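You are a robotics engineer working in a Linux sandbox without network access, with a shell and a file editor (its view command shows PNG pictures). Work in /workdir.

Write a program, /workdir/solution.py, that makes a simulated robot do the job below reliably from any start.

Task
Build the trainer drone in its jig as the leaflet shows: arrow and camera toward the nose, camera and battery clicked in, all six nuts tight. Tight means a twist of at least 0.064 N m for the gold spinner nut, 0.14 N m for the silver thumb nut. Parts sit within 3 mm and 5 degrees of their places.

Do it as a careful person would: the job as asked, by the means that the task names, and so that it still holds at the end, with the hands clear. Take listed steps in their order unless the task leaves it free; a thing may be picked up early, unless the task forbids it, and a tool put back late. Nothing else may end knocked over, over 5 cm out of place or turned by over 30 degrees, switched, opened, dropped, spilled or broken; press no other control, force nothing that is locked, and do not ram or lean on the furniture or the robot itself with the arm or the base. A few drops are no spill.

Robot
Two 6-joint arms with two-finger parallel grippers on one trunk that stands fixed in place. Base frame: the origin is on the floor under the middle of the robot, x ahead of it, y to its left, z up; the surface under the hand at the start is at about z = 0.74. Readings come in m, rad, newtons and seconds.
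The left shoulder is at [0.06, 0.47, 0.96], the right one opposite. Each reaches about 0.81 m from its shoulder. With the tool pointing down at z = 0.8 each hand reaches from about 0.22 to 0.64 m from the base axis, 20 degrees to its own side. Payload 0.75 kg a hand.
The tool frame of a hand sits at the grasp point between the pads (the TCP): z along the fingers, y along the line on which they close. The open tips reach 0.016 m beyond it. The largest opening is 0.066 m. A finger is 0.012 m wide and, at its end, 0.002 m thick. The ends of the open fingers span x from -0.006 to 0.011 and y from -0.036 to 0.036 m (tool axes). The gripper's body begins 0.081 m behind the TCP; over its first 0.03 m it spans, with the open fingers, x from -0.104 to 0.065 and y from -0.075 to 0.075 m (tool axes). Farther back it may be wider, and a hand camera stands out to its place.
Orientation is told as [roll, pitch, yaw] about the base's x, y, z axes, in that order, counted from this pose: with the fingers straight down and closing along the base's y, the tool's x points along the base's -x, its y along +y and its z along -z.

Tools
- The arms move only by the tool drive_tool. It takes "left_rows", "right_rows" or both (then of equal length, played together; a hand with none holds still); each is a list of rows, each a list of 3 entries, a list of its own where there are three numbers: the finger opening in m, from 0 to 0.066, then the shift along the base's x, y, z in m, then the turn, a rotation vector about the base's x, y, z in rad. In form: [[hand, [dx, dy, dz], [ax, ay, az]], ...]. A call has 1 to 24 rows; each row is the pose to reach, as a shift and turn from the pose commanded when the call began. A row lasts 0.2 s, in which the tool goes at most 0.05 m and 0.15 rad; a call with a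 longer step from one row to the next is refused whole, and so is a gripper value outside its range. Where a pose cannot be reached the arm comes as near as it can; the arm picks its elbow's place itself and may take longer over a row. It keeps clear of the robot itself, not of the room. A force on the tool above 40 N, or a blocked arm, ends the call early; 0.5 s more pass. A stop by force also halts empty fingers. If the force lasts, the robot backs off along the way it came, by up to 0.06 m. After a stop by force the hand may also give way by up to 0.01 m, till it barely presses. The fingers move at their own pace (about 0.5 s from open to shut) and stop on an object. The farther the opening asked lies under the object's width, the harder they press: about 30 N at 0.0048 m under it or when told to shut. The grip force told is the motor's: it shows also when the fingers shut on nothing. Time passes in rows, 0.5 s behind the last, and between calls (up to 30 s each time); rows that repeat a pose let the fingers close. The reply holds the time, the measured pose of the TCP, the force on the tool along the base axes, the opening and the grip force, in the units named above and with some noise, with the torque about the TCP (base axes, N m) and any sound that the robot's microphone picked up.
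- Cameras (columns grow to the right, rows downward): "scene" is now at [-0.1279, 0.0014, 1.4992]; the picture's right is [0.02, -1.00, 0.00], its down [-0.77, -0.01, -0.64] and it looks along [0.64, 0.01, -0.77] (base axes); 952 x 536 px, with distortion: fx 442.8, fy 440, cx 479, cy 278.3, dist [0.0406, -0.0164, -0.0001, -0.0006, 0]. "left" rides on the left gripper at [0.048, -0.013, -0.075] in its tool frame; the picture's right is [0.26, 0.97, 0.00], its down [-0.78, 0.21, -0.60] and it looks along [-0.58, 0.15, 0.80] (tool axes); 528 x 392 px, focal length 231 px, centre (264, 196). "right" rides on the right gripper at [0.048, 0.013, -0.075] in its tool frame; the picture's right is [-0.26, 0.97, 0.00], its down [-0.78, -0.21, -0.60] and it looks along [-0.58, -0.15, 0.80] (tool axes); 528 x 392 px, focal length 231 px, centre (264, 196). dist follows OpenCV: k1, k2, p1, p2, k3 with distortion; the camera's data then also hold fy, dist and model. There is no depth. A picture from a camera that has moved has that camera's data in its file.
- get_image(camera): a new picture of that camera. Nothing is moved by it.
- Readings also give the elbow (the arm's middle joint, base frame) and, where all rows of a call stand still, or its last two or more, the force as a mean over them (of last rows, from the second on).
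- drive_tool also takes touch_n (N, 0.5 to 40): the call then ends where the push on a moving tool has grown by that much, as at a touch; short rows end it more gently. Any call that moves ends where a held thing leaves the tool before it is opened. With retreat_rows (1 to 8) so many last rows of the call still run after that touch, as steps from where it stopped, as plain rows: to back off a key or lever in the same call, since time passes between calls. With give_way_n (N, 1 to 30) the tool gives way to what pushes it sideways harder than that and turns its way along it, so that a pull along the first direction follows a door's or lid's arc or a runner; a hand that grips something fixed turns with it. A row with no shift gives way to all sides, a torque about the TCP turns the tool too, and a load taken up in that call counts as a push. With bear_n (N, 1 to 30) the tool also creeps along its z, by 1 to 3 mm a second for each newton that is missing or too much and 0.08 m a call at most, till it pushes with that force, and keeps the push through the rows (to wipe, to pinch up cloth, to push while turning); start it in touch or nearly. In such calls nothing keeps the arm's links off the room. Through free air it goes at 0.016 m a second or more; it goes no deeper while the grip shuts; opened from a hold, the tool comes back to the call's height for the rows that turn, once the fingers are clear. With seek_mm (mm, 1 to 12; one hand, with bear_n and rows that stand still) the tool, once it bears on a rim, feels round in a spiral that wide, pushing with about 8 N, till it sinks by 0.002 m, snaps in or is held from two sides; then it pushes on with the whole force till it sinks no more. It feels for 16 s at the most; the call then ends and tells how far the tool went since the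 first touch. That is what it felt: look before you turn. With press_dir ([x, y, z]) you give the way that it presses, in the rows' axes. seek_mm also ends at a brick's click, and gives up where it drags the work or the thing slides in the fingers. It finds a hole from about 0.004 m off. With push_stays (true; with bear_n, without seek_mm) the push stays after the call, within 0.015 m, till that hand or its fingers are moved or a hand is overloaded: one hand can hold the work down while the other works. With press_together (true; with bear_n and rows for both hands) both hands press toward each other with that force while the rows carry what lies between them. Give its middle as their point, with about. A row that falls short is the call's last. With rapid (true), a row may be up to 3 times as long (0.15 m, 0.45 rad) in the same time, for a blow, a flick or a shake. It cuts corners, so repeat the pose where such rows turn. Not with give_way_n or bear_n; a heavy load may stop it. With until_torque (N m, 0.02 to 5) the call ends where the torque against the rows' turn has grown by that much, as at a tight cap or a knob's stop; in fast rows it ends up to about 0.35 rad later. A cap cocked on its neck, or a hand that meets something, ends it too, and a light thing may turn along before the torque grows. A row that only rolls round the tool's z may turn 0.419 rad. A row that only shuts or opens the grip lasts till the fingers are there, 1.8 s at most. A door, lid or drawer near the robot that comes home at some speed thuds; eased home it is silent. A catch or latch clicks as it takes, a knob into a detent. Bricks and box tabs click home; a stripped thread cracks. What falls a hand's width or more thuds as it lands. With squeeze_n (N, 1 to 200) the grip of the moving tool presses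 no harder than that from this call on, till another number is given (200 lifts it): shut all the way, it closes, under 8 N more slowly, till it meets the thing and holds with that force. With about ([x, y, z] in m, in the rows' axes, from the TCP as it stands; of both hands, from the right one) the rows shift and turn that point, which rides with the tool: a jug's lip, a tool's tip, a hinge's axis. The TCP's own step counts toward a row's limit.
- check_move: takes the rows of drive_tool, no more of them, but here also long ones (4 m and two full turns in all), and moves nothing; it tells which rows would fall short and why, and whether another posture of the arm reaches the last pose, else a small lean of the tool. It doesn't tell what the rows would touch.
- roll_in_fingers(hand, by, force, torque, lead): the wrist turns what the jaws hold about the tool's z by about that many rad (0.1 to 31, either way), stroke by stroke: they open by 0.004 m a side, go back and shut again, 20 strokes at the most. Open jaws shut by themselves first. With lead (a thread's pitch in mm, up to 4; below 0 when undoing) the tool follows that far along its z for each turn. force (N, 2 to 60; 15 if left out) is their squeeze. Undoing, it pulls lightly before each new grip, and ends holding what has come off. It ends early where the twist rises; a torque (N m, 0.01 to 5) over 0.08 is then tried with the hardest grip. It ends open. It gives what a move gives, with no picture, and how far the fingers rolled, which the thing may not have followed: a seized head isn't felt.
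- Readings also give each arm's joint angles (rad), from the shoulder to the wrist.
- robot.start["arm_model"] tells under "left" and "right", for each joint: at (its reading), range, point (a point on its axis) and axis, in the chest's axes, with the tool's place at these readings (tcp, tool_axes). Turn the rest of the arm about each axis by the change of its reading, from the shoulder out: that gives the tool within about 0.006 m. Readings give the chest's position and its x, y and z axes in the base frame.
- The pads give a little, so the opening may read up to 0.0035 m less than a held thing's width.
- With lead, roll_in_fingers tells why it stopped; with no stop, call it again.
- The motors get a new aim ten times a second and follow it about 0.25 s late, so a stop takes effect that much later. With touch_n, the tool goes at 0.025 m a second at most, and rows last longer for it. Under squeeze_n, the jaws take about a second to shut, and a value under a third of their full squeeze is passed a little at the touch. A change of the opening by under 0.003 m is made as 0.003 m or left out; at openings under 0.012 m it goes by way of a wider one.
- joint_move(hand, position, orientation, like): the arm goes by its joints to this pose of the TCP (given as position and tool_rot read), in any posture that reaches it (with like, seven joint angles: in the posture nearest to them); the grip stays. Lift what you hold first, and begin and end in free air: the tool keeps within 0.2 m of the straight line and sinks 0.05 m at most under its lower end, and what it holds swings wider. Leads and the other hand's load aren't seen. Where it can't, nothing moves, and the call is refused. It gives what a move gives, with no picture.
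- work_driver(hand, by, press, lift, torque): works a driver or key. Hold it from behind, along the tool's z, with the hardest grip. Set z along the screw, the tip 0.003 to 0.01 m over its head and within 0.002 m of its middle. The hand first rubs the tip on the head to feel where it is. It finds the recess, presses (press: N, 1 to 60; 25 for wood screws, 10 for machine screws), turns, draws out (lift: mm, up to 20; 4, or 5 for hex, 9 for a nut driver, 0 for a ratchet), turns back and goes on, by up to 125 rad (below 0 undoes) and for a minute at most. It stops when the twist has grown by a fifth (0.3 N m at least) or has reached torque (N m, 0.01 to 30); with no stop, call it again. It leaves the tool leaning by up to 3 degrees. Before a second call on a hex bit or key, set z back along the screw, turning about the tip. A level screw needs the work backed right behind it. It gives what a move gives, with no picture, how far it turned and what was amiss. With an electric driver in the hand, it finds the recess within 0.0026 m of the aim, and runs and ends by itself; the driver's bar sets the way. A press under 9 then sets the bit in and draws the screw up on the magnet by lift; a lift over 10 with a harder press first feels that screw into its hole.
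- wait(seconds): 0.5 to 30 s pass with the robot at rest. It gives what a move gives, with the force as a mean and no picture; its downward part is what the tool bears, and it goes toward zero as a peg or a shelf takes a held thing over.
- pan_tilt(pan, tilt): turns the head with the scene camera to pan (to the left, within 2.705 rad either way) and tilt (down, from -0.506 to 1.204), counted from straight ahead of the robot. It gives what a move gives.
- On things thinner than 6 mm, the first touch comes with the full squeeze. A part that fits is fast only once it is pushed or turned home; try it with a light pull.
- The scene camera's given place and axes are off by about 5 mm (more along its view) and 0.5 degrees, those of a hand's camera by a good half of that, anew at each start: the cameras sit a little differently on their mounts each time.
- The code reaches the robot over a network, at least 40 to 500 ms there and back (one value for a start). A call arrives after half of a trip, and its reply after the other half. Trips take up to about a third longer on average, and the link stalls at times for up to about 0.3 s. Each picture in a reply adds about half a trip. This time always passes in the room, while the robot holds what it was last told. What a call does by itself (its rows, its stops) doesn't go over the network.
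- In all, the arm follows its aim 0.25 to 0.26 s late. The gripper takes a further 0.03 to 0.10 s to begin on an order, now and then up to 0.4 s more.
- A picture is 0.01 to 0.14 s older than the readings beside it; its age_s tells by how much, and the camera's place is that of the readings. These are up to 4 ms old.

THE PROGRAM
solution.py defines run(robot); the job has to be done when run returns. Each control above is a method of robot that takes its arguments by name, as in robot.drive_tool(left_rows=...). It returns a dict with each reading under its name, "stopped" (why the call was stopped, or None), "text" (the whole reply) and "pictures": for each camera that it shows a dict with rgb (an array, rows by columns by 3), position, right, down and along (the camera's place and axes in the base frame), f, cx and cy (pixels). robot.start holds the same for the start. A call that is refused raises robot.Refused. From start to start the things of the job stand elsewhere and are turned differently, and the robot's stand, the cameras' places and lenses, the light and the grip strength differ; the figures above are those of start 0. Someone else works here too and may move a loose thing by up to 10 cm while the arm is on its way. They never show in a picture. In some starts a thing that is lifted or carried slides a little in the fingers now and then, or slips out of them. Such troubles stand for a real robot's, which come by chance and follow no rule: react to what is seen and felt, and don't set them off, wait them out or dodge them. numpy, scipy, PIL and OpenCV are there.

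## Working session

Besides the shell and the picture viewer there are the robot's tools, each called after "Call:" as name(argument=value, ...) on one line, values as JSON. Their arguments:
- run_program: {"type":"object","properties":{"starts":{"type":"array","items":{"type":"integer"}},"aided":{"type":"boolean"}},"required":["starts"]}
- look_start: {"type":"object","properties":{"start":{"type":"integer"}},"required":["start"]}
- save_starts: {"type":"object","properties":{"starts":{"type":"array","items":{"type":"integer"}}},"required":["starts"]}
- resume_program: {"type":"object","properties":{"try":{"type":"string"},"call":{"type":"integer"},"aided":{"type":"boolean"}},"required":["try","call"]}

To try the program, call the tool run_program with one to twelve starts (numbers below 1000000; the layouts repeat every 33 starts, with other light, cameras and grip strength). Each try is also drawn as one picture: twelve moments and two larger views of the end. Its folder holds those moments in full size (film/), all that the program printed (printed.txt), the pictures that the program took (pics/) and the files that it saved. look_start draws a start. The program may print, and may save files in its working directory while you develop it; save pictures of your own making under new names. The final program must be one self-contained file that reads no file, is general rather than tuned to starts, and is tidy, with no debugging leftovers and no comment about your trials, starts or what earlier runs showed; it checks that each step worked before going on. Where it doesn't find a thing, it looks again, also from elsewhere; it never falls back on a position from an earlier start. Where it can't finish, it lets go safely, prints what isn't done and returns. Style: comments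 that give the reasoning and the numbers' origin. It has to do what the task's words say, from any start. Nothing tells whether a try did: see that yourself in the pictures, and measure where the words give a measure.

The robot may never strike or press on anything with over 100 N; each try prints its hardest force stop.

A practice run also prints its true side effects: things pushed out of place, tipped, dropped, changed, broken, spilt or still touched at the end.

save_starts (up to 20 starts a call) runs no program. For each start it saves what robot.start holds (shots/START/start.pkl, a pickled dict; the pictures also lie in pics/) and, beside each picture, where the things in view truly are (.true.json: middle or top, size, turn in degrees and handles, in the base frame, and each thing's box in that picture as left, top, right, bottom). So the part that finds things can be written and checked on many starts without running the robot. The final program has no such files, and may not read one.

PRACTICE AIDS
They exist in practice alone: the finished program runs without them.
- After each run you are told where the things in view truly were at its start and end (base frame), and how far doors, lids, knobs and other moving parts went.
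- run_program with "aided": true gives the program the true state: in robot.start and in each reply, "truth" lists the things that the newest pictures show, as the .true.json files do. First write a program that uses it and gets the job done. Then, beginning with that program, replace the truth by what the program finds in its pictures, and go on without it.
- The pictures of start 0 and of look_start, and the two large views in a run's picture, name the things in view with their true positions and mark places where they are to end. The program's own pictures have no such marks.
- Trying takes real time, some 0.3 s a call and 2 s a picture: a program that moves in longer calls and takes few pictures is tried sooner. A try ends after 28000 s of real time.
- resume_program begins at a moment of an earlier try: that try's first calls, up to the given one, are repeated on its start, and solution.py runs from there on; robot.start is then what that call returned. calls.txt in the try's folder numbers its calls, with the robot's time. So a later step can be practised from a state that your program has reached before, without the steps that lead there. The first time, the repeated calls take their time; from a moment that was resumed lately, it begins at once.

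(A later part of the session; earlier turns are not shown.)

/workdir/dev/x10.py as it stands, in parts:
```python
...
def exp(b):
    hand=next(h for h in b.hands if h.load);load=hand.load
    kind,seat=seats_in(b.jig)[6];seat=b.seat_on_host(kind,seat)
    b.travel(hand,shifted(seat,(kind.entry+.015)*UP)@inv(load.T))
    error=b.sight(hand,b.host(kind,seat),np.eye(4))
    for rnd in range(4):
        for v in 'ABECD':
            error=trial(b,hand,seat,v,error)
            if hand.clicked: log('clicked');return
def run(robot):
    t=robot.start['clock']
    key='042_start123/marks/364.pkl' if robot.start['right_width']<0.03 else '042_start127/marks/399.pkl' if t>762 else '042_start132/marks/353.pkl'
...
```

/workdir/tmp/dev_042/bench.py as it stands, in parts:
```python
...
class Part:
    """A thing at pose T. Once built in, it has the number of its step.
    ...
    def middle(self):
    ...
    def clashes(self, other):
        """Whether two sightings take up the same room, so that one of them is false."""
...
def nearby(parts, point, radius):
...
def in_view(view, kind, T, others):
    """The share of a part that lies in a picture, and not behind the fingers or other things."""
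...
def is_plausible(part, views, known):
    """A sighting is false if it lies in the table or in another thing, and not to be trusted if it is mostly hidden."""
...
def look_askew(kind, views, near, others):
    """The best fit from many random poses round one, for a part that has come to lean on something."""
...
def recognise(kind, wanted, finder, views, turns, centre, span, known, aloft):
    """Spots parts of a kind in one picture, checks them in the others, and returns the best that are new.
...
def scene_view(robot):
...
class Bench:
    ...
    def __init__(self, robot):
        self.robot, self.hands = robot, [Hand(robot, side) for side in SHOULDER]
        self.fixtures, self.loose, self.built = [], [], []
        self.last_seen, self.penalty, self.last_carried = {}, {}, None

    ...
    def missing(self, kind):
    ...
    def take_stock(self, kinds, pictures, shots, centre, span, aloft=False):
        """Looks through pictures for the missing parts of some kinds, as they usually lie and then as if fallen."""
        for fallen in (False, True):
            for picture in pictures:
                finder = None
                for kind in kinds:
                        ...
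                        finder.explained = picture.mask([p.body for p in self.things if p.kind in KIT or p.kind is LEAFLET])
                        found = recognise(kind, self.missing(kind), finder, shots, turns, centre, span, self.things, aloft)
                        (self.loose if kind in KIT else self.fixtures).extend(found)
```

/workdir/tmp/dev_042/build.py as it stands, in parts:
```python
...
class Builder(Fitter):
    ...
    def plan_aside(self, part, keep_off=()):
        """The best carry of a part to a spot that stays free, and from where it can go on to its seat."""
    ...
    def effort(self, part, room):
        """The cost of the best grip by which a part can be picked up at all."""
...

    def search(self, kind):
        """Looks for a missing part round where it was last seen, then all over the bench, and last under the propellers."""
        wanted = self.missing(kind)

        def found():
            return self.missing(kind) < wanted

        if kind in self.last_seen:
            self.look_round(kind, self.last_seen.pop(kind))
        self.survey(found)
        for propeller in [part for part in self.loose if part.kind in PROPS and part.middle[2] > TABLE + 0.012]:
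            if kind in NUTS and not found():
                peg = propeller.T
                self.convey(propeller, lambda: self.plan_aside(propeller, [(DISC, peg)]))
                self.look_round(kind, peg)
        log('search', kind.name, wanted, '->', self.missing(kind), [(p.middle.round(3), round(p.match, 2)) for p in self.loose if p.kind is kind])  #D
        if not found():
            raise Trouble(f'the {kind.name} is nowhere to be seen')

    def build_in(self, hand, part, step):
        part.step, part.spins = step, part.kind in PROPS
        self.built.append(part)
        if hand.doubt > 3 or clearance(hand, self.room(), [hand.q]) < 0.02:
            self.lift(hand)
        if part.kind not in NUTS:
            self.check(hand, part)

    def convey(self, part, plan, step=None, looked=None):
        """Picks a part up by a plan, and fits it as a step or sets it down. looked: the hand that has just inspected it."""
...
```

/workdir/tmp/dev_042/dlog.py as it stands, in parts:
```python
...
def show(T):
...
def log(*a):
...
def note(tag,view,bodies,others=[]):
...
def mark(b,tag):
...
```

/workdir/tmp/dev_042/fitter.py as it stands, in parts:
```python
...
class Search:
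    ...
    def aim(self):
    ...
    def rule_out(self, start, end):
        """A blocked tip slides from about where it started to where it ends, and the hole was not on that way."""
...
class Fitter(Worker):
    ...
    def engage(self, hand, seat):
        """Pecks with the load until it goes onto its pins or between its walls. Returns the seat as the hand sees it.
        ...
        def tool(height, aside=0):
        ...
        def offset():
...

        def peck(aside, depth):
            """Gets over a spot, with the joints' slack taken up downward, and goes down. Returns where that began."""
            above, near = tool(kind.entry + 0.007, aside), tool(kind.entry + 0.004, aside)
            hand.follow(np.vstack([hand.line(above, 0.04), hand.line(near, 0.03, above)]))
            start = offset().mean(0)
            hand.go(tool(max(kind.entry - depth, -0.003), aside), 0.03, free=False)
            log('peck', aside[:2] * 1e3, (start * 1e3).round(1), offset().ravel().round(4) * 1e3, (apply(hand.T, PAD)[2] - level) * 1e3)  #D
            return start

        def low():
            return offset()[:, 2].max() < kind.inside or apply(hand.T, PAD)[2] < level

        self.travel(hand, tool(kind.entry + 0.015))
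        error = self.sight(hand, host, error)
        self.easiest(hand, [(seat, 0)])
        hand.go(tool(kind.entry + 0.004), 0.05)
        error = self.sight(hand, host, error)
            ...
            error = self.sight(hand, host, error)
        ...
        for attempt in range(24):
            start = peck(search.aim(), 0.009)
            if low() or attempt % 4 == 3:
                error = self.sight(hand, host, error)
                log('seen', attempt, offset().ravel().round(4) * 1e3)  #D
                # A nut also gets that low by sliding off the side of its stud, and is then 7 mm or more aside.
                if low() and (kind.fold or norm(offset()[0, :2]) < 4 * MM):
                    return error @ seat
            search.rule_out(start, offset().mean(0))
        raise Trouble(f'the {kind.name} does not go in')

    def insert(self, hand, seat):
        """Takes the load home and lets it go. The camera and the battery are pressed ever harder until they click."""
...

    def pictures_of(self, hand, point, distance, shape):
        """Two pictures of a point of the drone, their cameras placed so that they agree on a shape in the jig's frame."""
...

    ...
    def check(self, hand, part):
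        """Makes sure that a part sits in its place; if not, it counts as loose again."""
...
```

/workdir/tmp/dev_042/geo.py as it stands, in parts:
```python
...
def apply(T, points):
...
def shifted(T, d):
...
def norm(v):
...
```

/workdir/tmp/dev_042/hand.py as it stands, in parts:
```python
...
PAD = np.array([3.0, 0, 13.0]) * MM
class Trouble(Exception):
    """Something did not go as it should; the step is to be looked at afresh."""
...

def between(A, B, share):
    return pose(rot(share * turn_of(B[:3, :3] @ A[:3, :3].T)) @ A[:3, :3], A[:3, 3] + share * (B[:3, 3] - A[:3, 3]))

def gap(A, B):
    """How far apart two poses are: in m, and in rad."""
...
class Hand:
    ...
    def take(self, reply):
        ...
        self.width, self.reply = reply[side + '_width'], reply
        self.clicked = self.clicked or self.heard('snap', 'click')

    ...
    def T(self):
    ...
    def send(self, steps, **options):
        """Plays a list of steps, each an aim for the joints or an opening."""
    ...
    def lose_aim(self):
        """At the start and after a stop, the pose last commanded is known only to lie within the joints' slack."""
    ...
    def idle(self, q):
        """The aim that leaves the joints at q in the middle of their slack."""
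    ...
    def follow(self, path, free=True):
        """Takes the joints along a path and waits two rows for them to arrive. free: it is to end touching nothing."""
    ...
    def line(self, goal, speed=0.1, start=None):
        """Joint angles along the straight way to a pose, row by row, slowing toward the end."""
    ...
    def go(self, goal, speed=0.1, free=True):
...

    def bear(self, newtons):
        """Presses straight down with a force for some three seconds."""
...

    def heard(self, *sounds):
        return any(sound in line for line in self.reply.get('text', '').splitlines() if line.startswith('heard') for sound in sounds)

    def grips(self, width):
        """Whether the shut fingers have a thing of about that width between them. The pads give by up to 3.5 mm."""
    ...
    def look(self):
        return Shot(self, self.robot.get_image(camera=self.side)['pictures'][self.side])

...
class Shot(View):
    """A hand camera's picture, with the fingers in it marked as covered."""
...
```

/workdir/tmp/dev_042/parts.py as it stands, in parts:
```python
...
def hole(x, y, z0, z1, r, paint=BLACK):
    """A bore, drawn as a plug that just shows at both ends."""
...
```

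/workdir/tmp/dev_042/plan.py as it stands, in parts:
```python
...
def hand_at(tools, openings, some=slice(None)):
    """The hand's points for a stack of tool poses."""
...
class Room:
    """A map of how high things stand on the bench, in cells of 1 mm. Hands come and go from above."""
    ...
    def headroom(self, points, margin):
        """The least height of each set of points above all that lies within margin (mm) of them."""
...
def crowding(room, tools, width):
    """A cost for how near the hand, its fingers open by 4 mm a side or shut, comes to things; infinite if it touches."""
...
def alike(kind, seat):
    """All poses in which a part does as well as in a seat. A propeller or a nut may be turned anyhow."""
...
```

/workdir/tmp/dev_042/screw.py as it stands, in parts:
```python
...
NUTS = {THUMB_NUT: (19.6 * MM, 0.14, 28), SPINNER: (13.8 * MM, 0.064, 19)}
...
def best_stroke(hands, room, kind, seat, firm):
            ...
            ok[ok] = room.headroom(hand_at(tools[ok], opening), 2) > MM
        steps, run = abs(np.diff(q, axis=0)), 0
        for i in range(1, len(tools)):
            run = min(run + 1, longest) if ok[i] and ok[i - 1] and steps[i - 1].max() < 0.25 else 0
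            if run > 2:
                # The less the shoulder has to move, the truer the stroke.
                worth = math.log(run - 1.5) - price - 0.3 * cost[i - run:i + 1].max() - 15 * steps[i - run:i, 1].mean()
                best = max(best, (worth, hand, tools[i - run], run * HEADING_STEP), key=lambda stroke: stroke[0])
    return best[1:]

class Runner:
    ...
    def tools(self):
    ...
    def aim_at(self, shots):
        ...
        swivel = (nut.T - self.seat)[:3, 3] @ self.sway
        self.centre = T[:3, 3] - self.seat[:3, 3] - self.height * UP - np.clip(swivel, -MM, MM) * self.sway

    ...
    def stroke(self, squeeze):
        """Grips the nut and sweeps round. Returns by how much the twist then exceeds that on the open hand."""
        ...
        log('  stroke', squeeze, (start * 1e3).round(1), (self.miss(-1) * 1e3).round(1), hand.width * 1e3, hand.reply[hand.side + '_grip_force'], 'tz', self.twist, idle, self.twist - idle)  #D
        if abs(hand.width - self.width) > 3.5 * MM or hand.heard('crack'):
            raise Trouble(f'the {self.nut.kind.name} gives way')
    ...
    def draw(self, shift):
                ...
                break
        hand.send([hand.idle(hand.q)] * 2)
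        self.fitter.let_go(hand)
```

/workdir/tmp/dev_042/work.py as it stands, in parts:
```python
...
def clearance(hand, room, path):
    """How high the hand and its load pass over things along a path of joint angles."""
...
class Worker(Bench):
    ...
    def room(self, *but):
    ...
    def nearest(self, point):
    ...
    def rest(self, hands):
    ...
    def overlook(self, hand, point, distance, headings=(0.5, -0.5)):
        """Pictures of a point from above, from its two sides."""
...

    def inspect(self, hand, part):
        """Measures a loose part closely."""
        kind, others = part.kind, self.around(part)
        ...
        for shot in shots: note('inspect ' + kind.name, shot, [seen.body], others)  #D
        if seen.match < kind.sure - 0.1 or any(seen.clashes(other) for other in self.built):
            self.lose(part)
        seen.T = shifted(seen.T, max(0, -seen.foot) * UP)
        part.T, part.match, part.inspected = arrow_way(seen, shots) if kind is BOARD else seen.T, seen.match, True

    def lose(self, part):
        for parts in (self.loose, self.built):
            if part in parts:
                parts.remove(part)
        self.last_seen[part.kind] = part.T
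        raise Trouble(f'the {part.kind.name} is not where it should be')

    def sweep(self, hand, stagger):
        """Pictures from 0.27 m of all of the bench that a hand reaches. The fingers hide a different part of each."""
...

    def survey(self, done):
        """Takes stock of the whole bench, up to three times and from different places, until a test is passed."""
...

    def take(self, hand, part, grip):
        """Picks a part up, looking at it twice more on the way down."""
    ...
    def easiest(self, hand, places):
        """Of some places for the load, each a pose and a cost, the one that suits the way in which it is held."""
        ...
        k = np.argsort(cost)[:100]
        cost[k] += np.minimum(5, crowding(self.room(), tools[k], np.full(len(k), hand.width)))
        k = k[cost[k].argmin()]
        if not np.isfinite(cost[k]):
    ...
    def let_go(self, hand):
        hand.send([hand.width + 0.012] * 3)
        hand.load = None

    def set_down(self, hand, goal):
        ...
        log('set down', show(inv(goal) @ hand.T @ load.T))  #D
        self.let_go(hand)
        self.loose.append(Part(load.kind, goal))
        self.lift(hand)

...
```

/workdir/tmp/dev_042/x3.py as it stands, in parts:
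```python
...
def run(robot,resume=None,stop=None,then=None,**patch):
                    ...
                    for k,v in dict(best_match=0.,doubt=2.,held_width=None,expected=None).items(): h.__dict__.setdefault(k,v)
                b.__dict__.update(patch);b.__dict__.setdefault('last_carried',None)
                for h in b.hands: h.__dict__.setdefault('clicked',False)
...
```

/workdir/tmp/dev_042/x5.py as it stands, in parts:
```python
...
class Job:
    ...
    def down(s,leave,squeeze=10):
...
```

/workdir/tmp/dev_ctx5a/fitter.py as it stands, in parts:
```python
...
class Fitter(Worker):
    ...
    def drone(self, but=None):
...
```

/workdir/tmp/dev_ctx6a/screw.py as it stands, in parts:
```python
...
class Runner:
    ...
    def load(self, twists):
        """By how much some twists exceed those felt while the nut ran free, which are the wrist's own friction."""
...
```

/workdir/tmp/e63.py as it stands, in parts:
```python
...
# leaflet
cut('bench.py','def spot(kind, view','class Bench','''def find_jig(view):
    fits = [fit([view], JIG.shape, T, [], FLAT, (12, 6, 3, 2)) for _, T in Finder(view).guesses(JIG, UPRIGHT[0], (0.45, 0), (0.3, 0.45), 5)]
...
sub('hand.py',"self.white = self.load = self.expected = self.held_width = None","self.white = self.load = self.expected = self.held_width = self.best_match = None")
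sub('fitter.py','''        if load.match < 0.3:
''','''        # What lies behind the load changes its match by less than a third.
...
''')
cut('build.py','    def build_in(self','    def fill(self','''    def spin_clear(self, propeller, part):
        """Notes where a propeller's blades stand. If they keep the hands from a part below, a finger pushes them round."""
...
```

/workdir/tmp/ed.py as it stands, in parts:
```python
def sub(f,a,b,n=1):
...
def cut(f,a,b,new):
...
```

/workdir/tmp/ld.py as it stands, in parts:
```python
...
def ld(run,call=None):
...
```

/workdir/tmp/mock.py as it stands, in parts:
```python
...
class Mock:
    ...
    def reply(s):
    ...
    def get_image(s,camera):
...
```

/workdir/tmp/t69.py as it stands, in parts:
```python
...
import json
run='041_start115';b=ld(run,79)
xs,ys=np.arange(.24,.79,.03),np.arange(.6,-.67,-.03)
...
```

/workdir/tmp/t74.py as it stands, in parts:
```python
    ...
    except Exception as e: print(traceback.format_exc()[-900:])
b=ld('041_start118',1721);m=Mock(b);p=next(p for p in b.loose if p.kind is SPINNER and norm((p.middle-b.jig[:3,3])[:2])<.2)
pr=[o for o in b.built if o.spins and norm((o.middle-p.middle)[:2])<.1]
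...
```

```bash
cd /workdir; for r in runs/042_start1*; do echo "== $(basename $r)"; grep -E "FEEL|TIGHT|^ *[0-9]+ stroke .*firm" $r/out.txt | awk '/stroke/{printf "\n   %s %s %.0f lean%.0f pad%.1f: ", $1, substr($3,1,1), $4, $6, $NF} /FEEL/{$1="";$2=""; printf "%s ", $0} /TIGHT/{printf "h=%s", $3}' | cut -c1-200; echo; done | head -90
```

```text
== 042_start121

   766 l 48 lean-8 pad7.2:   [0.14 0.17 0.17 0.1 0.18 0.11] h=-0.34
   861 l 48 lean40 pad12.0: 
   925 l 48 lean40 pad12.0: 
   940 l 48 lean40 pad12.0:   [-0.09 0.1 0.25 -0.03 0.1 0.25] h=-0.11
   968 l 48 lean-8 pad7.2:   [0.22 0.25 0.11 0.2 0.24 0.07] h=-0.01
   1318 l 48 lean-32 pad8.7:   [0.09 0.11 0.1 0.04 0.17 0.13] h=0.36
   1540 r 48 lean-40 pad9.0:   [-0.1 -0.28 0.02 -0.21 0.01 0.03]   [-0.2 -0.1 0.17 0.01 -0.13 -0.08]   [-0.17 -0.11 -0.15 0.04 -0.12 -0.1 ] h=1.65
   1765 l 48 lean8 pad7.2:   [ 0.04 0.08 0.03 0.08 -0.01 -0.06] h=-0.78
   2095 l 40 lean-16 pad7.8:   [-0.1 -0.06 0.02 -0.06 -0.08 -0.06]   [-0.08 -0.09 -0.04 -0.07 0.01 0.04]   [-0.09 -0.03 -0.01 -0.09 0.02 -0.03] h=0.41

== 042_start122

== 042_start123

   761 l 48 lean-32 pad10.2:   [-0.03 0.1 0.25 0. 0.19 0.2 ] h=1.33
   859 l 24 lean-40 pad12.0:   [ 0.05 -0.15 0.03 0.03 -0.17 0.03]   [-0.07 -0.28 -0.03 -0.05 -0.11 -0.11]   [-0.23 -0.12 -0.06 0. -0.01 -0.09]   [-0.2 0.02 -0.01 -0.1 -0.09 0.06] h=0.73
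   1118 l 48 lean-32 pad10.2:   [0.08 0.12 0.21 0.01 0.2 0.19] h=1.45
   1499 l 48 lean-32 pad8.7:   [ 0.01 0.05 -0.07 -0.1 0.24 0.02]   [-0.06 -0.11 0.07 0.07 -0.01 -0.02] h=0.25
   1743 r 48 lean-28 pad8.5:   [ 0.15 0.02 -0.02 0.02 0.08 0.02] h=1.92
   1905 l 48 lean0 pad6.5:   [0.1 0.03 0.02 0.03 0.05 0.06]   [-0. 0.12 0.05 0.05 0.08 0.01] h=-0.89
   2146 r 48 lean0 pad6.5:   [0.15 0.06 0.03 0.12 0.15 0.05] h=0.36

== 042_start124

   760 l 48 lean-44 pad9.1:   [0.28 0.26 0.41 0.06 0.19 0.15] h=-0.53
   870 l 36 lean-44 pad12.1:   [ 0.24 -0.17 0.15 0.15 -0.11 0.04] h=0.55
   957 l 48 lean-44 pad9.1:   [0.37 0.3 0.22 0.19 0.24 0.31] h=-0.36
   1304 l 48 lean-28 pad8.5:   [ 0.04 0.07 -0.15 -0.06 0.24 -0.14] h=0.62
   1573 r 48 lean-36 pad8.9:   [-0.07 -0.05 -0.16 0.12 0.08 -0.16] h=0.05
   1791 l 48 lean0 pad6.5: 
   1821 l 48 lean0 pad6.5: 
   1846 l 48 lean0 pad6.5:   [-0.04 0.03 0.08 0.18 0.05 0.12] h=-0.61
   1979 r 48 lean0 pad6.5:   [0.06 0.05 0.11 0.09 0.04 0.12] h=0.89

== 042_start125

   695 l 44 lean-8 pad7.2:   [ 0.2 -0. 0.1 0.08 -0.02 0.08]   [-0.1 0.02 0.13 -0.03 0.05 0.12]   [0.03 0.06 0.18 0.03 0.12 0.17] h=0.28
   833 r 40 lean-40 pad12.0:   [ 0.21 0.15 -0.07 0.53 0.21 0.14] h=0.55
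   925 l 44 lean-8 pad7.2:   [ 0.03 0.09 0.21 -0.07 0.1 0.21] h=-0.28
   1297 l 48 lean-20 pad8.0:   [-0.14 -0.06 -0.1 -0.12 -0.09 0.02]   [-0.1 0.05 -0.09 0.07 0.01 -0.11]   [ 0.04 -0.04 -0.07 -0.01 -0.06 -0.05] h=0.71
   1672 r 48 lean-20 pad8.0:   [-0.11 -0.02 0. 0.03 -0.1 0.01]   [-0.09 -0.05 0.01 -0.04 0.08 0.15] h=1.58
   1868 l 48 lean0 pad6.5:   [ 0.13 0.2 0.02 -0.01 0.18 0.06] h=0.08
   2023 r 48 lean0 pad6.5:   [0.2 0.16 0.09 0.07 0.13 0.16] h=-0.21

== 042_start126

   829 r 40 lean0 pad8.0:   [0.14 0.02 0.04 0.02 0.02 0.1 ]   [-0.03 0.07 0.18 0.05 0.06 0.26] h=0.80
   961 r 48 lean-32 pad11.7:   [0.01 0.04 0.02 0.01 0.09 0.08]   [-0.02 -0.03 0.2 -0. 0.1 0.06]   [0.1 0.16 0.47 0.03 0.15 0.14] h=0.78
   1072 r 40 lean0 pad8.0:   [0.02 0.08 0.17 0.01 0.11 0.13]   [0.04 0.09 0.16 0.01 0.09 0.21] h=0.91
   1573 l 48 lean-44 pad9.1:   [-0.04 -0.19 -0.26 -0.15 0.06 -0.07]   [-0.07 -0.26 -0.1 -0.08 -0.06 -0.18]   [-0.2 -0.22 0.01 0.07 0.23 0.03] h=1.30
   1816 r 48 lean-12 pad7.5:   [-0.11 0.09 0.02 -0.01 0. 0.02]   [ 0.01 0.06 0.01 -0.05 0.02 -0.04]   [ 0.06 -0. -0. -0.04 0.08 0.13] h=0.99
   2057 r 48 lean-8 pad7.2:   [-0.06 0.01 0.03 -0.06 0.06 0. ]   [-0.06 0.04 0.08 -0.09 0.05 0.05]   [-0.08 -0. 0.01 -0.06 -0.01 0.07] h=0.74
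   2334 r 48 lean0 pad6.5:   [ 0.12 0.17 -0.02 0.15 0.13 -0.03] h=1.38

== 042_start127

   916 l 48 lean-40 pad10.5:   [ 0.07 0.01 0.09 -0.02 -0. 0.1 ]   [-0.07 0.1 0.22 -0. 0.05 0.16] h=-0.29
   1025 r 48 lean-48 pad15.0: 
   1050 r 48 lean-48 pad15.0: 
   1066 r 48 lean-48 pad15.0: 
   1084 r 48 lean-48 pad15.0: 
   1096 r 48 lean-48 pad15.0: 
   1106 r 48 lean-48 pad15.0:   [ 0.01 -0.51 0.35 -0.08 -0.16 -0.02] 
   1132 r 48 lean-48 pad15.0: h=0.11
   1146 l 48 lean-40 pad10.5:   [0.03 0.14 0.25 0.03 0.08 0.45] h=-0.15
   1661 l 48 lean-40 pad9.0:   [ 0.02 0.17 0.05 -0.02 0.03 0.09] h=-2.60
   1923 r 48 lean-44 pad9.1:   [ 0.24 -0.05 -0.01 -0.14 0.18 0.04] h=3.52

== 042_start128

   785 r 48 lean-28 pad10.0:   [ 0.21 0.21 0.17 -0.04 0.03 0.3 ] h=1.46
   872 r 44 lean36 pad11.9:   [ 0.03 0.31 0.16 -0.07 0.14 0.14] h=0.92
   957 r 48 lean-28 pad10.0:   [0.02 0.29 0.25 0.04 0.13 0.13] h=1.78
   1514 l 48 lean-36 pad8.9:   [-0.03 -0.07 -0.1 -0.17 -0.06 -0.11]   [-0.09 -0.07 -0.18 -0.01 -0.02 -0.04]   [-0.11 0.23 -0.11 0.14 0.01 -0.04] h=1.22
   1770 r 48 lean-20 pad8.0:   [-0.05 0.06 -0.01 -0.06 0.1 0.13] h=-0.24
   1921 l 48 lean0 pad6.5:   [0.08 0.11 0.12 0.02 0.11 0.2 ] h=-0.43
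   2110 r 48 lean0 pad6.5:   [ 0.02 -0.06 0.1 0.02 -0.07 0.16] h=-0.30

== 042_start129

   859 l 44 lean-8 pad7.2:   [-0.03 -0.03 0.15 -0.05 0.03 0.1 ]   [-0.02 0.06 0.11 -0. 0.05 0.17]   [-0.03 0.11 0.24 0.03 0.09 0.15] h=1.27
   1016 l 44 lean40 pad12.0:   [ 0.23 -0.02 0.12 0.16 -0. 0.12] h=0.39
   1086 l 44 lean-8 pad7.2:   [ 0.05 0.12 0.21 -0. 0.13 0.22] h=1.14
   1586 l 48 lean-20 pad8.0:   [ 0.13 -0.05 -0.06 -0.02 -0.04 -0.08]   [ 0.07 0.08 -0.08 0.02 -0.01 -0.07] h=-2.10
   1816 r 48 lean-40 pad9.0:   [ 0.22 -0.02 0.01 0.17 0.21 -0.19] h=2.83
   1888 r 48 lean-40 pad9.0:   [ 0.33 0.01 -0.18 0.11 0.28 0.08] h=0.46
   2065 l 48 lean0 pad6.5:   [ 0.01 0.04 0.03 0.01 -0.02 0.03]   [-0.03 0.09 0.02 0.07 0.06 0.19] h=-0.40
   2274 r 48 lean0 pad6.5:   [ 0.05 0.09 0.08 0.1 -0.01 0.02] h=-0.04
```

```bash
cd /workdir; grep -E "search|inspect thumb|flat|TROUBLE|survey" runs/042_start130/out.txt | awk '$1>700' | cut -c1-220 | head -40; python - <<'E'
import re,glob,collections
d=collections.defaultdict(list)
for f in glob.glob('/workdir/runs/04[12]_start*/out.txt'):
    L=open(f).read().split('\n')
    for i,l in enumerate(L):
        m=re.match(r' *\d+ inspect (.*?) \[.*?\] ([\d.]+) foot',l)
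        if m: d[m[1]].append(float(m[2]))
import numpy as np
for k,v in d.items(): print(k,len(v),np.round(np.percentile(v,[0,3,10,25,50,90]),2))
E
```

```text
 713    flat 0.62 foot -0.34
 743    flat 0.59 foot 9.51
 783 inspect thumb nut [0.8 1.3 -0.6 | -0.0 0.3 58.2] 0.72 foot -0.74 tilt 0.04 at [0.302 0.021 0.746]
 783    flat 0.72 foot -0.76
 787 TROUBLE the thumb nut has moved 
 795 inspect thumb nut [0.5 -2.1 8.8 | 26.4 -112.7 -112.6] 0.10 foot -0.02 tilt 0.01 at [0.297 0.021 0.75 ]
 795    flat 0.10 foot 0.29
 795 TROUBLE the thumb nut is not where it should be 
 806 search thumb nut 2 -> 0 [(array([ 0.296, -0.052,  0.746]), np.float64(0.81)), (array([0.255, 0.099, 0.75 ]), np.float64(0.71))]
 813 inspect thumb nut [0.0 1.2 -0.2 | 0.1 -0.4 -60.9] 0.74 foot -0.54 tilt 0.03 at [ 0.296 -0.051  0.746]
 813    flat 0.74 foot -0.57
 894 inspect thumb nut [-4.7 10.2 -7.7 | 4.0 -82.6 2.1] 0.33 foot 9.76 tilt 3.98 at [0.242 0.088 0.76 ]
 894    flat 0.32 foot 10.95
 894 TROUBLE the thumb nut is not where it should be 
 902 search thumb nut 1 -> 0 [(array([0.225, 0.185, 0.75 ]), np.float64(0.64))]
 906 inspect thumb nut [-19.8 -1.2 21.1 | -0.2 159.7 -0.3] 0.32 foot -0.78 tilt 0.00 at [0.229 0.166 0.749]
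 906    flat 0.30 foot -2.52
 906 TROUBLE the thumb nut is not where it should be 
 980 survey 30 missing []
 980 search thumb nut 1 -> 0 [(array([0.6  , 0.238, 0.749]), np.float64(0.64))]
 985 inspect thumb nut [7.2 10.8 14.7 | 2.5 103.9 -5.3] 0.30 foot 9.20 tilt 2.96 at [0.588 0.245 0.759]
 985    flat 0.24 foot 8.54
 985 TROUBLE the thumb nut is not where it should be 
1060 survey 30 missing []
1060 search thumb nut 1 -> 0 [(array([ 0.607, -0.068,  0.758]), np.float64(0.75))]
1065 inspect thumb nut [2.6 15.6 -11.1 | 0.3 1.2 2.3] 0.67 foot 0.28 tilt 0.00 at [ 0.61  -0.053  0.747]
1065    flat 0.68 foot 1.54
1065 TROUBLE no hand gets at the thumb nut 
1071    flat 0.62 foot -0.46
1071 TROUBLE no hand gets at the spinner nut 
1077    flat 0.61 foot 0.31
1077 TROUBLE no hand gets at the spinner nut 
1083    flat 0.62 foot -0.08
1083 TROUBLE no hand gets at the spinner nut 
1089    flat 0.62 foot 0.25
1089 TROUBLE no hand gets at the spinner nut 
1095    flat 0.62 foot -0.08
1095 TROUBLE no hand gets at the spinner nut 
1101    flat 0.62 foot 0.03
1101 TROUBLE no hand gets at the spinner nut 
bottom plate 32 [0.59 0.59 0.62 0.65 0.69 0.73]
autopilot board 32 [0.55 0.55 0.56 0.58 0.6  0.64]
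grey motor arm 173 [0.01 0.61 0.64 0.68 0.69 0.72]
red motor arm 54 [0.15 0.49 0.51 0.54 0.59 0.66]
clamp plate 25 [0.63 0.64 0.66 0.7  0.72 0.76]
camera 62 [0.59 0.59 0.6  0.62 0.63 0.68]
battery plate 34 [0.08 0.54 0.57 0.59 0.66 0.71]
thumb nut 85 [0.1  0.23 0.33 0.47 0.67 0.75]
battery 21 [0.05 0.36 0.57 0.59 0.63 0.71]
blue propeller 50 [0.65 0.65 0.67 0.7  0.71 0.79]
white propeller 72 [0.31 0.64 0.72 0.75 0.78 0.82]
spinner nut 143 [0.   0.6  0.62 0.67 0.7  0.73]
```

```bash
cd /workdir; ls runs/042_start130/marks | sort -n | tail -12 | tr '\n' ' '; python tmp/nv.py 042_start130 4 1 1062-1066 1071-1071; cat tmp/ld.py; cat tmp/t85.py
```

```text
885.pkl 894.pkl 906.pkl 985.pkl 1065.pkl 1071.pkl 1077.pkl 1083.pkl 1089.pkl 1095.pkl 1101.pkl 1107.pkl 4
import sys,glob;sys.path.insert(0,'/workdir/dev')
from build import *
import dlog
np.set_printoptions(precision=3,suppress=True,linewidth=200)
def marks(run): return sorted(int(f.split('/')[-1][:-4]) for f in glob.glob(f'/workdir/runs/{run}/marks/*'))
def ld(run,call=None):
    M=marks(run);c=M[0] if call is None else max(m for m in M if m<=call)
    b=dlog.restore(f'/workdir/runs/{run}/marks/{c}.pkl',None);return b
import json,os
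from PIL import Image
def pic(run,call):
    f=[f for f in glob.glob(f'/workdir/runs/{run}/pics/{call:03d}_*.png')]
    if not f: return None,None
    d=json.load(open(f[0][:-3]+'json'));d={k:np.array(v) if isinstance(v,list) else v for k,v in d.items()};d['rgb']=np.array(Image.open(f[0]).convert('RGB'));return f[0].split('_')[-1][:-4],d
def shots_of(b,run,a,z,width=None):
    out=[]
    for c in range(a,z+1):
        side,d=pic(run,c)
        if side in('left','right'):
            h=next(h for h in b.hands if h.side==side);h.width=WIDEST if width is None else width;s=Shot(h,d);s.call=c;out.append(s)
    return out
def scene_of(b,run,c):
    d=pic(run,c)[1];v=View(d,table_colour(View(d,1.0)));v.T=b.scene_error@v.T;return v
from ld import *
import time,re
def simulate(b,verbose=False):
    out=[];b.penalty={};b.last_carried=None
    for p in b.loose: p.inspected=True
    for step,(kind,seat) in enumerate(seats_in(b.jig)):
        seat=shifted(seat,THREAD.get(kind,0)*UP);txt=''
        if not any(p.kind is kind for p in b.loose): out.append(f'{step}:MISSING');continue
        for n in range(8):
            part,plan=b.next_carry(kind,seat);m=plan()
            if np.isinf(m.cost):
                discs=[p for p in b.built if p.spins and norm((p.middle-part.middle)[:2])<0.1]
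                for p in discs:
                    p.spins=False;T=p.T;p.T=min((T@pose(rot_z(a)) for a in np.radians(np.arange(0,120,10))),key=lambda T:b.effort(part,Room(b.bodies(part,p)+[(p.kind.shape,T)])))
                if discs: m=plan();txt+='(spin)'
                for p in discs: p.spins=True
            txt+=(f'[{part.kind.name[:7]}]' if part.kind is not kind else '')+f'{m.cost:.1f},'
            if np.isinf(m.cost): txt+=f'FAIL{part.middle.round(3)}';m=Move(0,None,None,seat,True);part=next(p for p in [part]+b.loose if p.kind is kind)
            part.T=m.goal
            if m.final:
                b.loose.remove(part);part.step=step;part.spins=kind in PROPS;part.T=shifted(part.T,-THREAD.get(kind,0)*UP);b.built.append(part);break
            b.last_carried=part
        else: txt+='LOOP'
        if verbose or n>1 or any(k in txt for k in('FAIL','spin','[')): out.append(f'{step}:{txt}')
    return ' '.join(out)
if __name__=='__main__':
    for d in sys.argv[1:]:
        for run in sorted(glob.glob('/workdir/runs/'+d+'*')):
            run=run.split('/')[-1];t=time.process_time();b=ld(run)
            b.last_seen={};
            for p in b.loose: p.spins=False
            print(run,int(run[-3:])%33,simulate(b),f'{time.process_time()-t:.0f}s',flush=True)
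```

View /workdir/tmp/m.png

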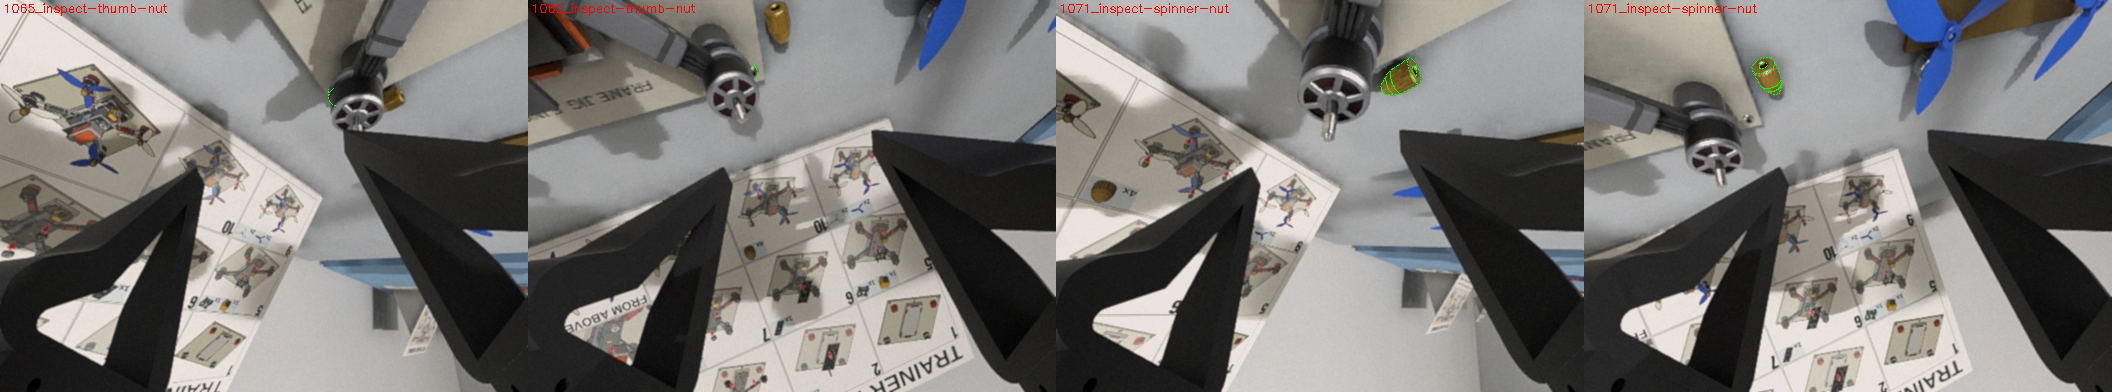

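```bash
cd /workdir/tmp; cat > e100.py <<'E'
from ed import *
# pecks
cut('fitter.py','        def peck(aside, depth):','        def low():','''        def peck(aside, depth):
            """Goes over a spot and down. Returns where the way down began."""
            path = [hand.line(tool(kind.entry + 0.004, aside), 0.04)]
            if not kind.fold:
                # A nut has so little play that the joints' slack is first taken up downward, in a move of its own.
                above = tool(kind.entry + 0.007, aside)
                hand.follow(np.vstack([hand.line(above, 0.04), hand.line(tool(kind.entry + 0.004, aside), 0.03, above)]))
                path, aside = [], offset().mean(0) * (1, 1, 0) if False else aside
            return aside

''')
cut('fitter.py','        def peck(aside, depth):','        def low():','''        def peck(aside, depth):
            """Goes over a spot and down on it. Returns where the way down began."""
            above, near, below = (tool(height, aside) for height in (
                kind.entry + 0.007, kind.entry + 0.004, max(kind.entry - depth, -0.003)))
            if kind.fold:
                start = aside
                hand.follow(np.vstack([hand.line(near, 0.04), hand.line(below, 0.03, near)]), free=False)
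            else:
                # A nut has so little play that the joints' slack is first taken up downward, in a move of its own.
                hand.follow(np.vstack([hand.line(above, 0.04), hand.line(near, 0.03, above)]))
                start = offset().mean(0)
                hand.go(below, 0.03, free=False)
            log('peck', aside[:2] * 1e3, (start * 1e3).round(1), offset().ravel().round(4) * 1e3, (apply(hand.T, PAD)[2] - level) * 1e3)  #D
            return start

''')
sub('fitter.py','''            start = peck(search.aim(), 0.009)
            if low() or attempt % 4 == 3:
''','''            start = peck(search.aim(), 0.009)
            # What is held right over its socket can bear the 8 N with which the robot feels round for it.
            feels = kind in CLICKING and attempt > 0 and not low()
            if feels:
                hand.bear(8, seek_mm=4)
                log('felt', offset().ravel().round(4) * 1e3)  #D
            if hand.clicked:
                return error @ seat
            if low() or attempt % 4 == 3:
''')
sub('fitter.py','''            search.rule_out(start, offset().mean(0))
''','''            search.rule_out(start, offset().mean(0))
            if feels:
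                hand.go(shifted(hand.T, 0.02 * UP), 0.06)
''')
cut('fitter.py','    def insert(self, hand, seat):','    def pictures_of','''    def click_in(self, hand, seat):
        """Presses the load ever harder until it clicks. After that it is fast, and lifting it would lift the drone."""
        try:
            self.engage(hand, seat)
            for newtons in (12, 16, 20, 24, 26):
                if not hand.clicked:
                    hand.bear(newtons)
            hand.bear(1)
        except Trouble:
            if not hand.clicked:
                raise
        if not hand.clicked:
            raise Trouble(f'the {hand.load.kind.name} does not click in')

    def insert(self, hand, seat):
        """Takes the load home and lets it go."""
        load, hand.clicked = hand.load, False
        kind = load.kind
        seat = self.easiest(hand, [(T, 0.2 * gap(T, seat)[1]) for T in alike(kind, seat)])
        if kind in CLICKING:
            self.click_in(hand, seat)
        else:
            seen = self.engage(hand, seat)
            mark(self, 'engaged')  #D
            if kind in PROPS:
                hand.go(shifted(hand.T, (seen - hand.T @ load.T)[2, 3] * UP), 0.04, free=False)
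            elif kind.entry > 0.006 and kind.fold:
                hand.go(shifted(seen, -0.003 * UP) @ inv(load.T), 0.04, free=False)
            log('down', show(inv(seen) @ hand.T @ load.T))  #D
        self.let_go(hand)
        return Part(kind, seat)

''')
sub('fitter.py','''            if hand.clicked:
                return error @ seat
            if low() or''','''            if hand.clicked and kind in CLICKING:
                return error @ seat
            if low() or''')
cut('hand.py','    def bear(self, newtons):','    def heard','''    def bear(self, newtons, **seek):
        """Presses straight down with a force for some three seconds, or while feeling round for a hole."""
        try:
            self.send([self.opening] * (2 if seek else 12), bear_n=newtons, press_dir=[0, 0, -1], **seek)
        except Stopped:
            # Sinking into the hole, and clicking home, are told as stops too.
            if not (self.clicked or seek):
                raise
        log('bear', newtons, self.T[:3, 3] * 1e3, np.array(self.reply[self.side + '_wrist_force']))  #D
        self.lose_aim()

''')
sub('hand.py',"self.clicked = self.clicked or self.heard('snap', 'click')","self.clicked = self.clicked or heard(reply, 'snap', 'click')")
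cut('hand.py','    def heard(self','    def grips','')
sub('hand.py','''def between(A, B''','''def heard(reply, *sounds):
    return any(sound in line for line in reply.get('text', '').splitlines() if line.startswith('heard') for sound in sounds)


def between(A, B''')
sub('hand.py','''        return Shot(self, self.robot.get_image(camera=self.side)['pictures'][self.side])''','''        reply = self.robot.get_image(camera=self.side)
        self.clicked = self.clicked or heard(reply, 'snap', 'click')
        return Shot(self, reply['pictures'][self.side])''')
sub('screw.py',"hand.heard('crack')","heard(hand.reply, 'crack')")
sub('build.py','''        if part.kind not in NUTS:
            self.check(hand, part)''','''        # A click is proof enough, and a nut is measured as it is run down.
        if part.kind not in (*NUTS, *CLICKING):
            self.check(hand, part)''')
# fence
sub('screw.py','''        steps, run = abs(np.diff(q, axis=0)), 0
''','''        # The hand may be 3 mm low, and a finger that opens against the battery's fence drags the drone out of its jig.
        opens = ok.copy()
        opens[ok] = room.headroom(hand_at(tools[ok], width + 9 * MM), 2) > 3.2 * MM
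        steps, run = abs(np.diff(q, axis=0)), 0
''')
sub('screw.py','''            if run > 2:
                # The less the shoulder has to move, the truer the stroke.
                worth = math.log(run - 1.5) - price - 0.3 * cost[i - run:i + 1].max() - 15 * steps[i - run:i, 1].mean()
''','''            if run > 2:
                # The less the shoulder has to move, the truer the stroke.
                worth = (math.log(run - 1.5) - price - 1.5 * (not opens[i]) - 0.8 * cost[i - run:i + 1].max()
                         - 15 * steps[i - run:i, 1].mean())
''')
sub('screw.py','''        self.centre = T[:3, 3] - self.seat[:3, 3] - self.height * UP - np.clip(swivel, -MM, MM) * self.sway''',
'''        # While the nut stands high, the fingers keep farther from what lies below.
        rise = 0.5 * np.clip(self.height - 2 * MM, 0, 3.5 * MM)
        self.centre = T[:3, 3] - self.seat[:3, 3] + (rise - self.height) * UP - np.clip(swivel, -MM, MM) * self.sway''')
sub('screw.py','''        hand.send([hand.idle(hand.q)] * 2)
        self.fitter.let_go(hand)''','''        self.fitter.let_go(hand)''')
sub('work.py','''        cost[k] += np.minimum(5, crowding(self.room(), tools[k], np.full(len(k), hand.width)))
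''','''        room, widths = self.room(), np.full(len(k), hand.width)
        cost[k] += np.minimum(5, crowding(room, tools[k], widths)) + 0.5 * (room.headroom(hand_at(tools[k], widths + 0.012), 2) < 3.5 * MM)
''')
sub('work.py','''        hand.send([hand.width + 0.012] * 3)
        hand.load = None''','''        """Stops pushing, so that the hand does not spring on, and opens the fingers."""
        hand.send([hand.idle(hand.q)] * 2 + [hand.width + 0.012] * 3)
        hand.load = None''')
sub('work.py','''                self.let_go(hand)
            if clearance(hand''','''                self.let_go(hand)
        for hand in self.hands:
            if clearance(hand''')
E
python e100.py; grep -n "heard" ../dev/*.py | grep -v "^../dev/x\|dlog"
```

```text
../dev/hand.py:19:def heard(reply, *sounds):
../dev/hand.py:20:    return any(sound in line for line in reply.get('text', '').splitlines() if line.startswith('heard') for sound in sounds)
../dev/hand.py:60:        self.clicked = self.clicked or heard(reply, 'snap', 'click')
../dev/hand.py:191:        self.clicked = self.clicked or heard(reply, 'snap', 'click')
../dev/screw.py:165:        if abs(hand.width - self.width) > 3.5 * MM or heard(hand.reply, 'crack'):
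```

```bash
cd /workdir/tmp; cat > e101.py <<'E'
from ed import *
sub('work.py','''    def inspect(self, hand, part):
        """Measures a loose part closely."""''','''    def examine(self, hand, part):
        """Measures a loose part closely. Returns whether it is there; a sliver of outline is no proof of that."""''')
sub('work.py','''        if seen.match < kind.sure - 0.1 or any(seen.clashes(other) for other in self.built):
            self.lose(part)
''','''        log('   in view', np.array([in_view(shot, kind, seen.T, others) for shot in shots]))  #D
        if (seen.match < kind.sure - 0.1 or any(seen.clashes(other) for other in self.fixtures[:1] + self.built)
                or all(in_view(shot, kind, seen.T, others) < 0.3 for shot in shots)):
            return False
''')
sub('work.py','''seen.T, seen.match, True

''','''seen.T, seen.match, True
        return True

    def inspect(self, hand, part):
        if not self.examine(hand, part):
            self.lose(part)

''')
cut('work.py','    def survey(self, done):','    def take(self','''    def look_through(self, kind, *where):
        """Takes stock of a missing kind and examines each new sighting, until one is true or none is left."""
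        wanted = self.missing(kind)
        for _ in range(5):
            known = list(self.loose)
            self.take_stock([kind], *where)
            false = [part for part in self.loose if part not in known and not self.examine(self.nearest(part.middle), part)]
            log('sighted', [(p.middle.round(3), p in false) for p in self.loose if p not in known])  #D
            self.loose, self.phantoms = [part for part in self.loose if part not in false], self.phantoms + false
            if not false or self.missing(kind) < wanted:
                return

    def survey(self, done, sought=None):
        """Takes stock of the whole bench, up to three times and from different places, until a test is passed."""
        shots = []
        for stagger in (0.0, 0.04, -0.04):
            if not done():
                self.rest(self.hands)
                fresh, scene = [shot for hand in self.hands for shot in self.sweep(hand, stagger)], scene_view(self.robot)
                scene.T, shots = self.scene_error @ scene.T, shots + fresh
                where = [scene] + fresh, shots, (0.52, 0), (0.32, 0.72)
                self.take_stock([kind for kind in [*KIT, RACK, PEG_BOARD] if kind is not sought], *where)
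                if sought:
                    self.look_through(sought, *where)
                log('survey', len(fresh), 'missing', [k.name for k in list(KIT) + [RACK, PEG_BOARD] if self.missing(k)])  #D

    def look_round(self, kind, T):
        """Looks for a missing part round a pose: on the table, on other things, and leaning on them."""
        wanted, point = self.missing(kind), apply(T, kind.shape.middle) * (1, 1, 0) + TABLE * UP
        shots = self.overlook(self.nearest(point), point, 0.28, (0.6, 0, -0.6))
        for shot in shots: note('search ' + kind.name, shot, [], [])  #D
        for aloft in (False, True):
            if self.missing(kind) == wanted:
                self.look_through(kind, shots, shots, point[:2], 0.17, aloft)
        if self.missing(kind) == wanted and kind.fold:
            fall = max(0, self.room().headroom(apply(T, kind.shape.core), 0))
            part = look_askew(kind, shots, shifted(T, -fall * UP), nearby(self.things, point, 0.1))
            log('askew', part.middle, part.match)  #D
            if part.match > kind.sure + 0.08 and is_plausible(part, shots, self.things):
                self.loose.append(part)

''')
sub('bench.py','''        self.fixtures, self.loose, self.built = [], [], []
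''','''        # Phantoms are the sightings that have turned out false in the search at hand.
        self.fixtures, self.loose, self.built, self.phantoms = [], [], [], []
''')
sub('bench.py','''                        found = recognise(kind, self.missing(kind), finder, shots, turns, centre, span, self.things, aloft)
''','''                        known = self.things + [part for part in self.phantoms if part.kind is kind]
                        found = recognise(kind, self.missing(kind), finder, shots, turns, centre, span, known, aloft)
''')
cut('build.py','    def search(self, kind):','    def build_in','''    def search(self, kind):
        """Looks for a missing part round where it was last seen, and then all over the bench."""
        wanted, self.phantoms = self.missing(kind), []

        def found():
            return self.missing(kind) < wanted

        def uncover(place, reach):
            """A nut can hide under a propeller that sits on its peg."""
            for propeller in sorted(self.loose, key=lambda part: norm(part.middle - place[:3, 3])):
                peg = propeller.T
                if (kind in NUTS and not found() and propeller.kind in PROPS and propeller.middle[2] > TABLE + 0.012
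                        and norm((peg - place)[:2, 3]) < reach):
                    self.convey(propeller, lambda: self.plan_aside(propeller, [(DISC, peg)]))
                    self.look_round(kind, peg)

        if kind in self.last_seen:
            place = self.last_seen.pop(kind)
            self.look_round(kind, place)
            uncover(place, 0.16)
        self.survey(found, kind)
        uncover(self.jig, np.inf)
        log('search', kind.name, wanted, '->', self.missing(kind), [(p.middle.round(3), round(p.match, 2)) for p in self.loose if p.kind is kind])  #D
        if not found():
            raise Trouble(f'the {kind.name} is nowhere to be seen')

''')
sub('x3.py',"b.__dict__.setdefault('last_carried',None)","b.__dict__.setdefault('last_carried',None);b.__dict__.setdefault('phantoms',[])")
E
python e101.py
cat > t86.py <<'E'
from ld import *
import sys
def draw(b,part,name,span=.09):
    room=b.room(part);m=room.maps[0];c=np.rint((part.middle[:2]-room.CORNER)/MM).astype(int);n=int(span*1e3)
    img=np.clip((m[c[0]-n:c[0]+n,c[1]-n:c[1]+n]-TABLE)/.06,0,1)**.5*255
    img=cv2.cvtColor(img.astype(np.uint8),cv2.COLOR_GRAY2BGR)
    P=np.rint((apply(part.T,part.kind.shape.a)[:,:2]-room.CORNER)/MM).astype(int)-c+n
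    for i,j in P:
        if 0<=i<2*n and 0<=j<2*n: img[i,j]=(0,200,255)
    img=cv2.resize(img[::-1,::-1].copy(),None,fx=2,fy=2,interpolation=0);cv2.putText(img,name,(3,12),0,.45,(0,255,0));return img
if __name__=='__main__':
  ims=[]
  for run,xy in (('042_start130',(0.591,-0.021)),('040_start105',(0.748,-0.268)),('040_start108',(0.373,0.239)),('041_start115',(0.569,-0.249)),('041_start118',(0.673,0.126))):
    b=ld(run);p=min(b.loose,key=lambda p:norm(p.middle[:2]-xy))
    for q in b.loose: q.spins=False
    print(run,p.kind.name,p.middle,p.match,'foot',p.foot,'axis',p.T[:3,2],'effort',b.effort(p,b.room(p)),'free',b.effort(p,Room([])),[k.name for k in list(KIT)+[RACK,PEG_BOARD] if b.missing(k)])
    ims.append(draw(b,p,run[4:]))
  cv2.imwrite('m.png',np.hstack(ims))
E
ls ../runs | grep -E "^04[01]" | tr '\n' ' '; python t86.py
```

```text
040_start101 040_start102 040_start103 040_start104 040_start105 040_start106 040_start107 040_start108 041_start109 041_start110 041_start111 041_start112 041_start113 041_start114 041_start115 041_start116 041_start117 041_start118 041_start119 041_start120 042_start130 spinner nut [ 0.591 -0.021  0.745] 0.6186433427662265 foot -0.002217793446477767 axis [ 0.972  0.221 -0.075] effort inf free 1.1355063553823415 ['thumb nut']
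040_start105 battery plate [ 0.748 -0.268  0.743] 0.6786219050948287 foot -0.0024887912724648187 axis [0.013 0.018 1.   ] effort inf free inf []
040_start108 spinner nut [0.373 0.239 0.746] 0.5651625139604182 foot -0.0006702837581238352 axis [-0.094  0.993 -0.072] effort inf free 0.051540600205700726 []
041_start115 thumb nut [ 0.569 -0.249  0.746] 0.6479769271355752 foot -0.003312701850888944 axis [-0.997  0.078 -0.017] effort inf free 0.04385398595744261 ['white propeller']
041_start118 spinner nut [0.673 0.126 0.745] 0.6209014267644869 foot -0.002069662641529968 axis [ 0.873 -0.488 -0.004] effort inf free inf ['autopilot board']
```

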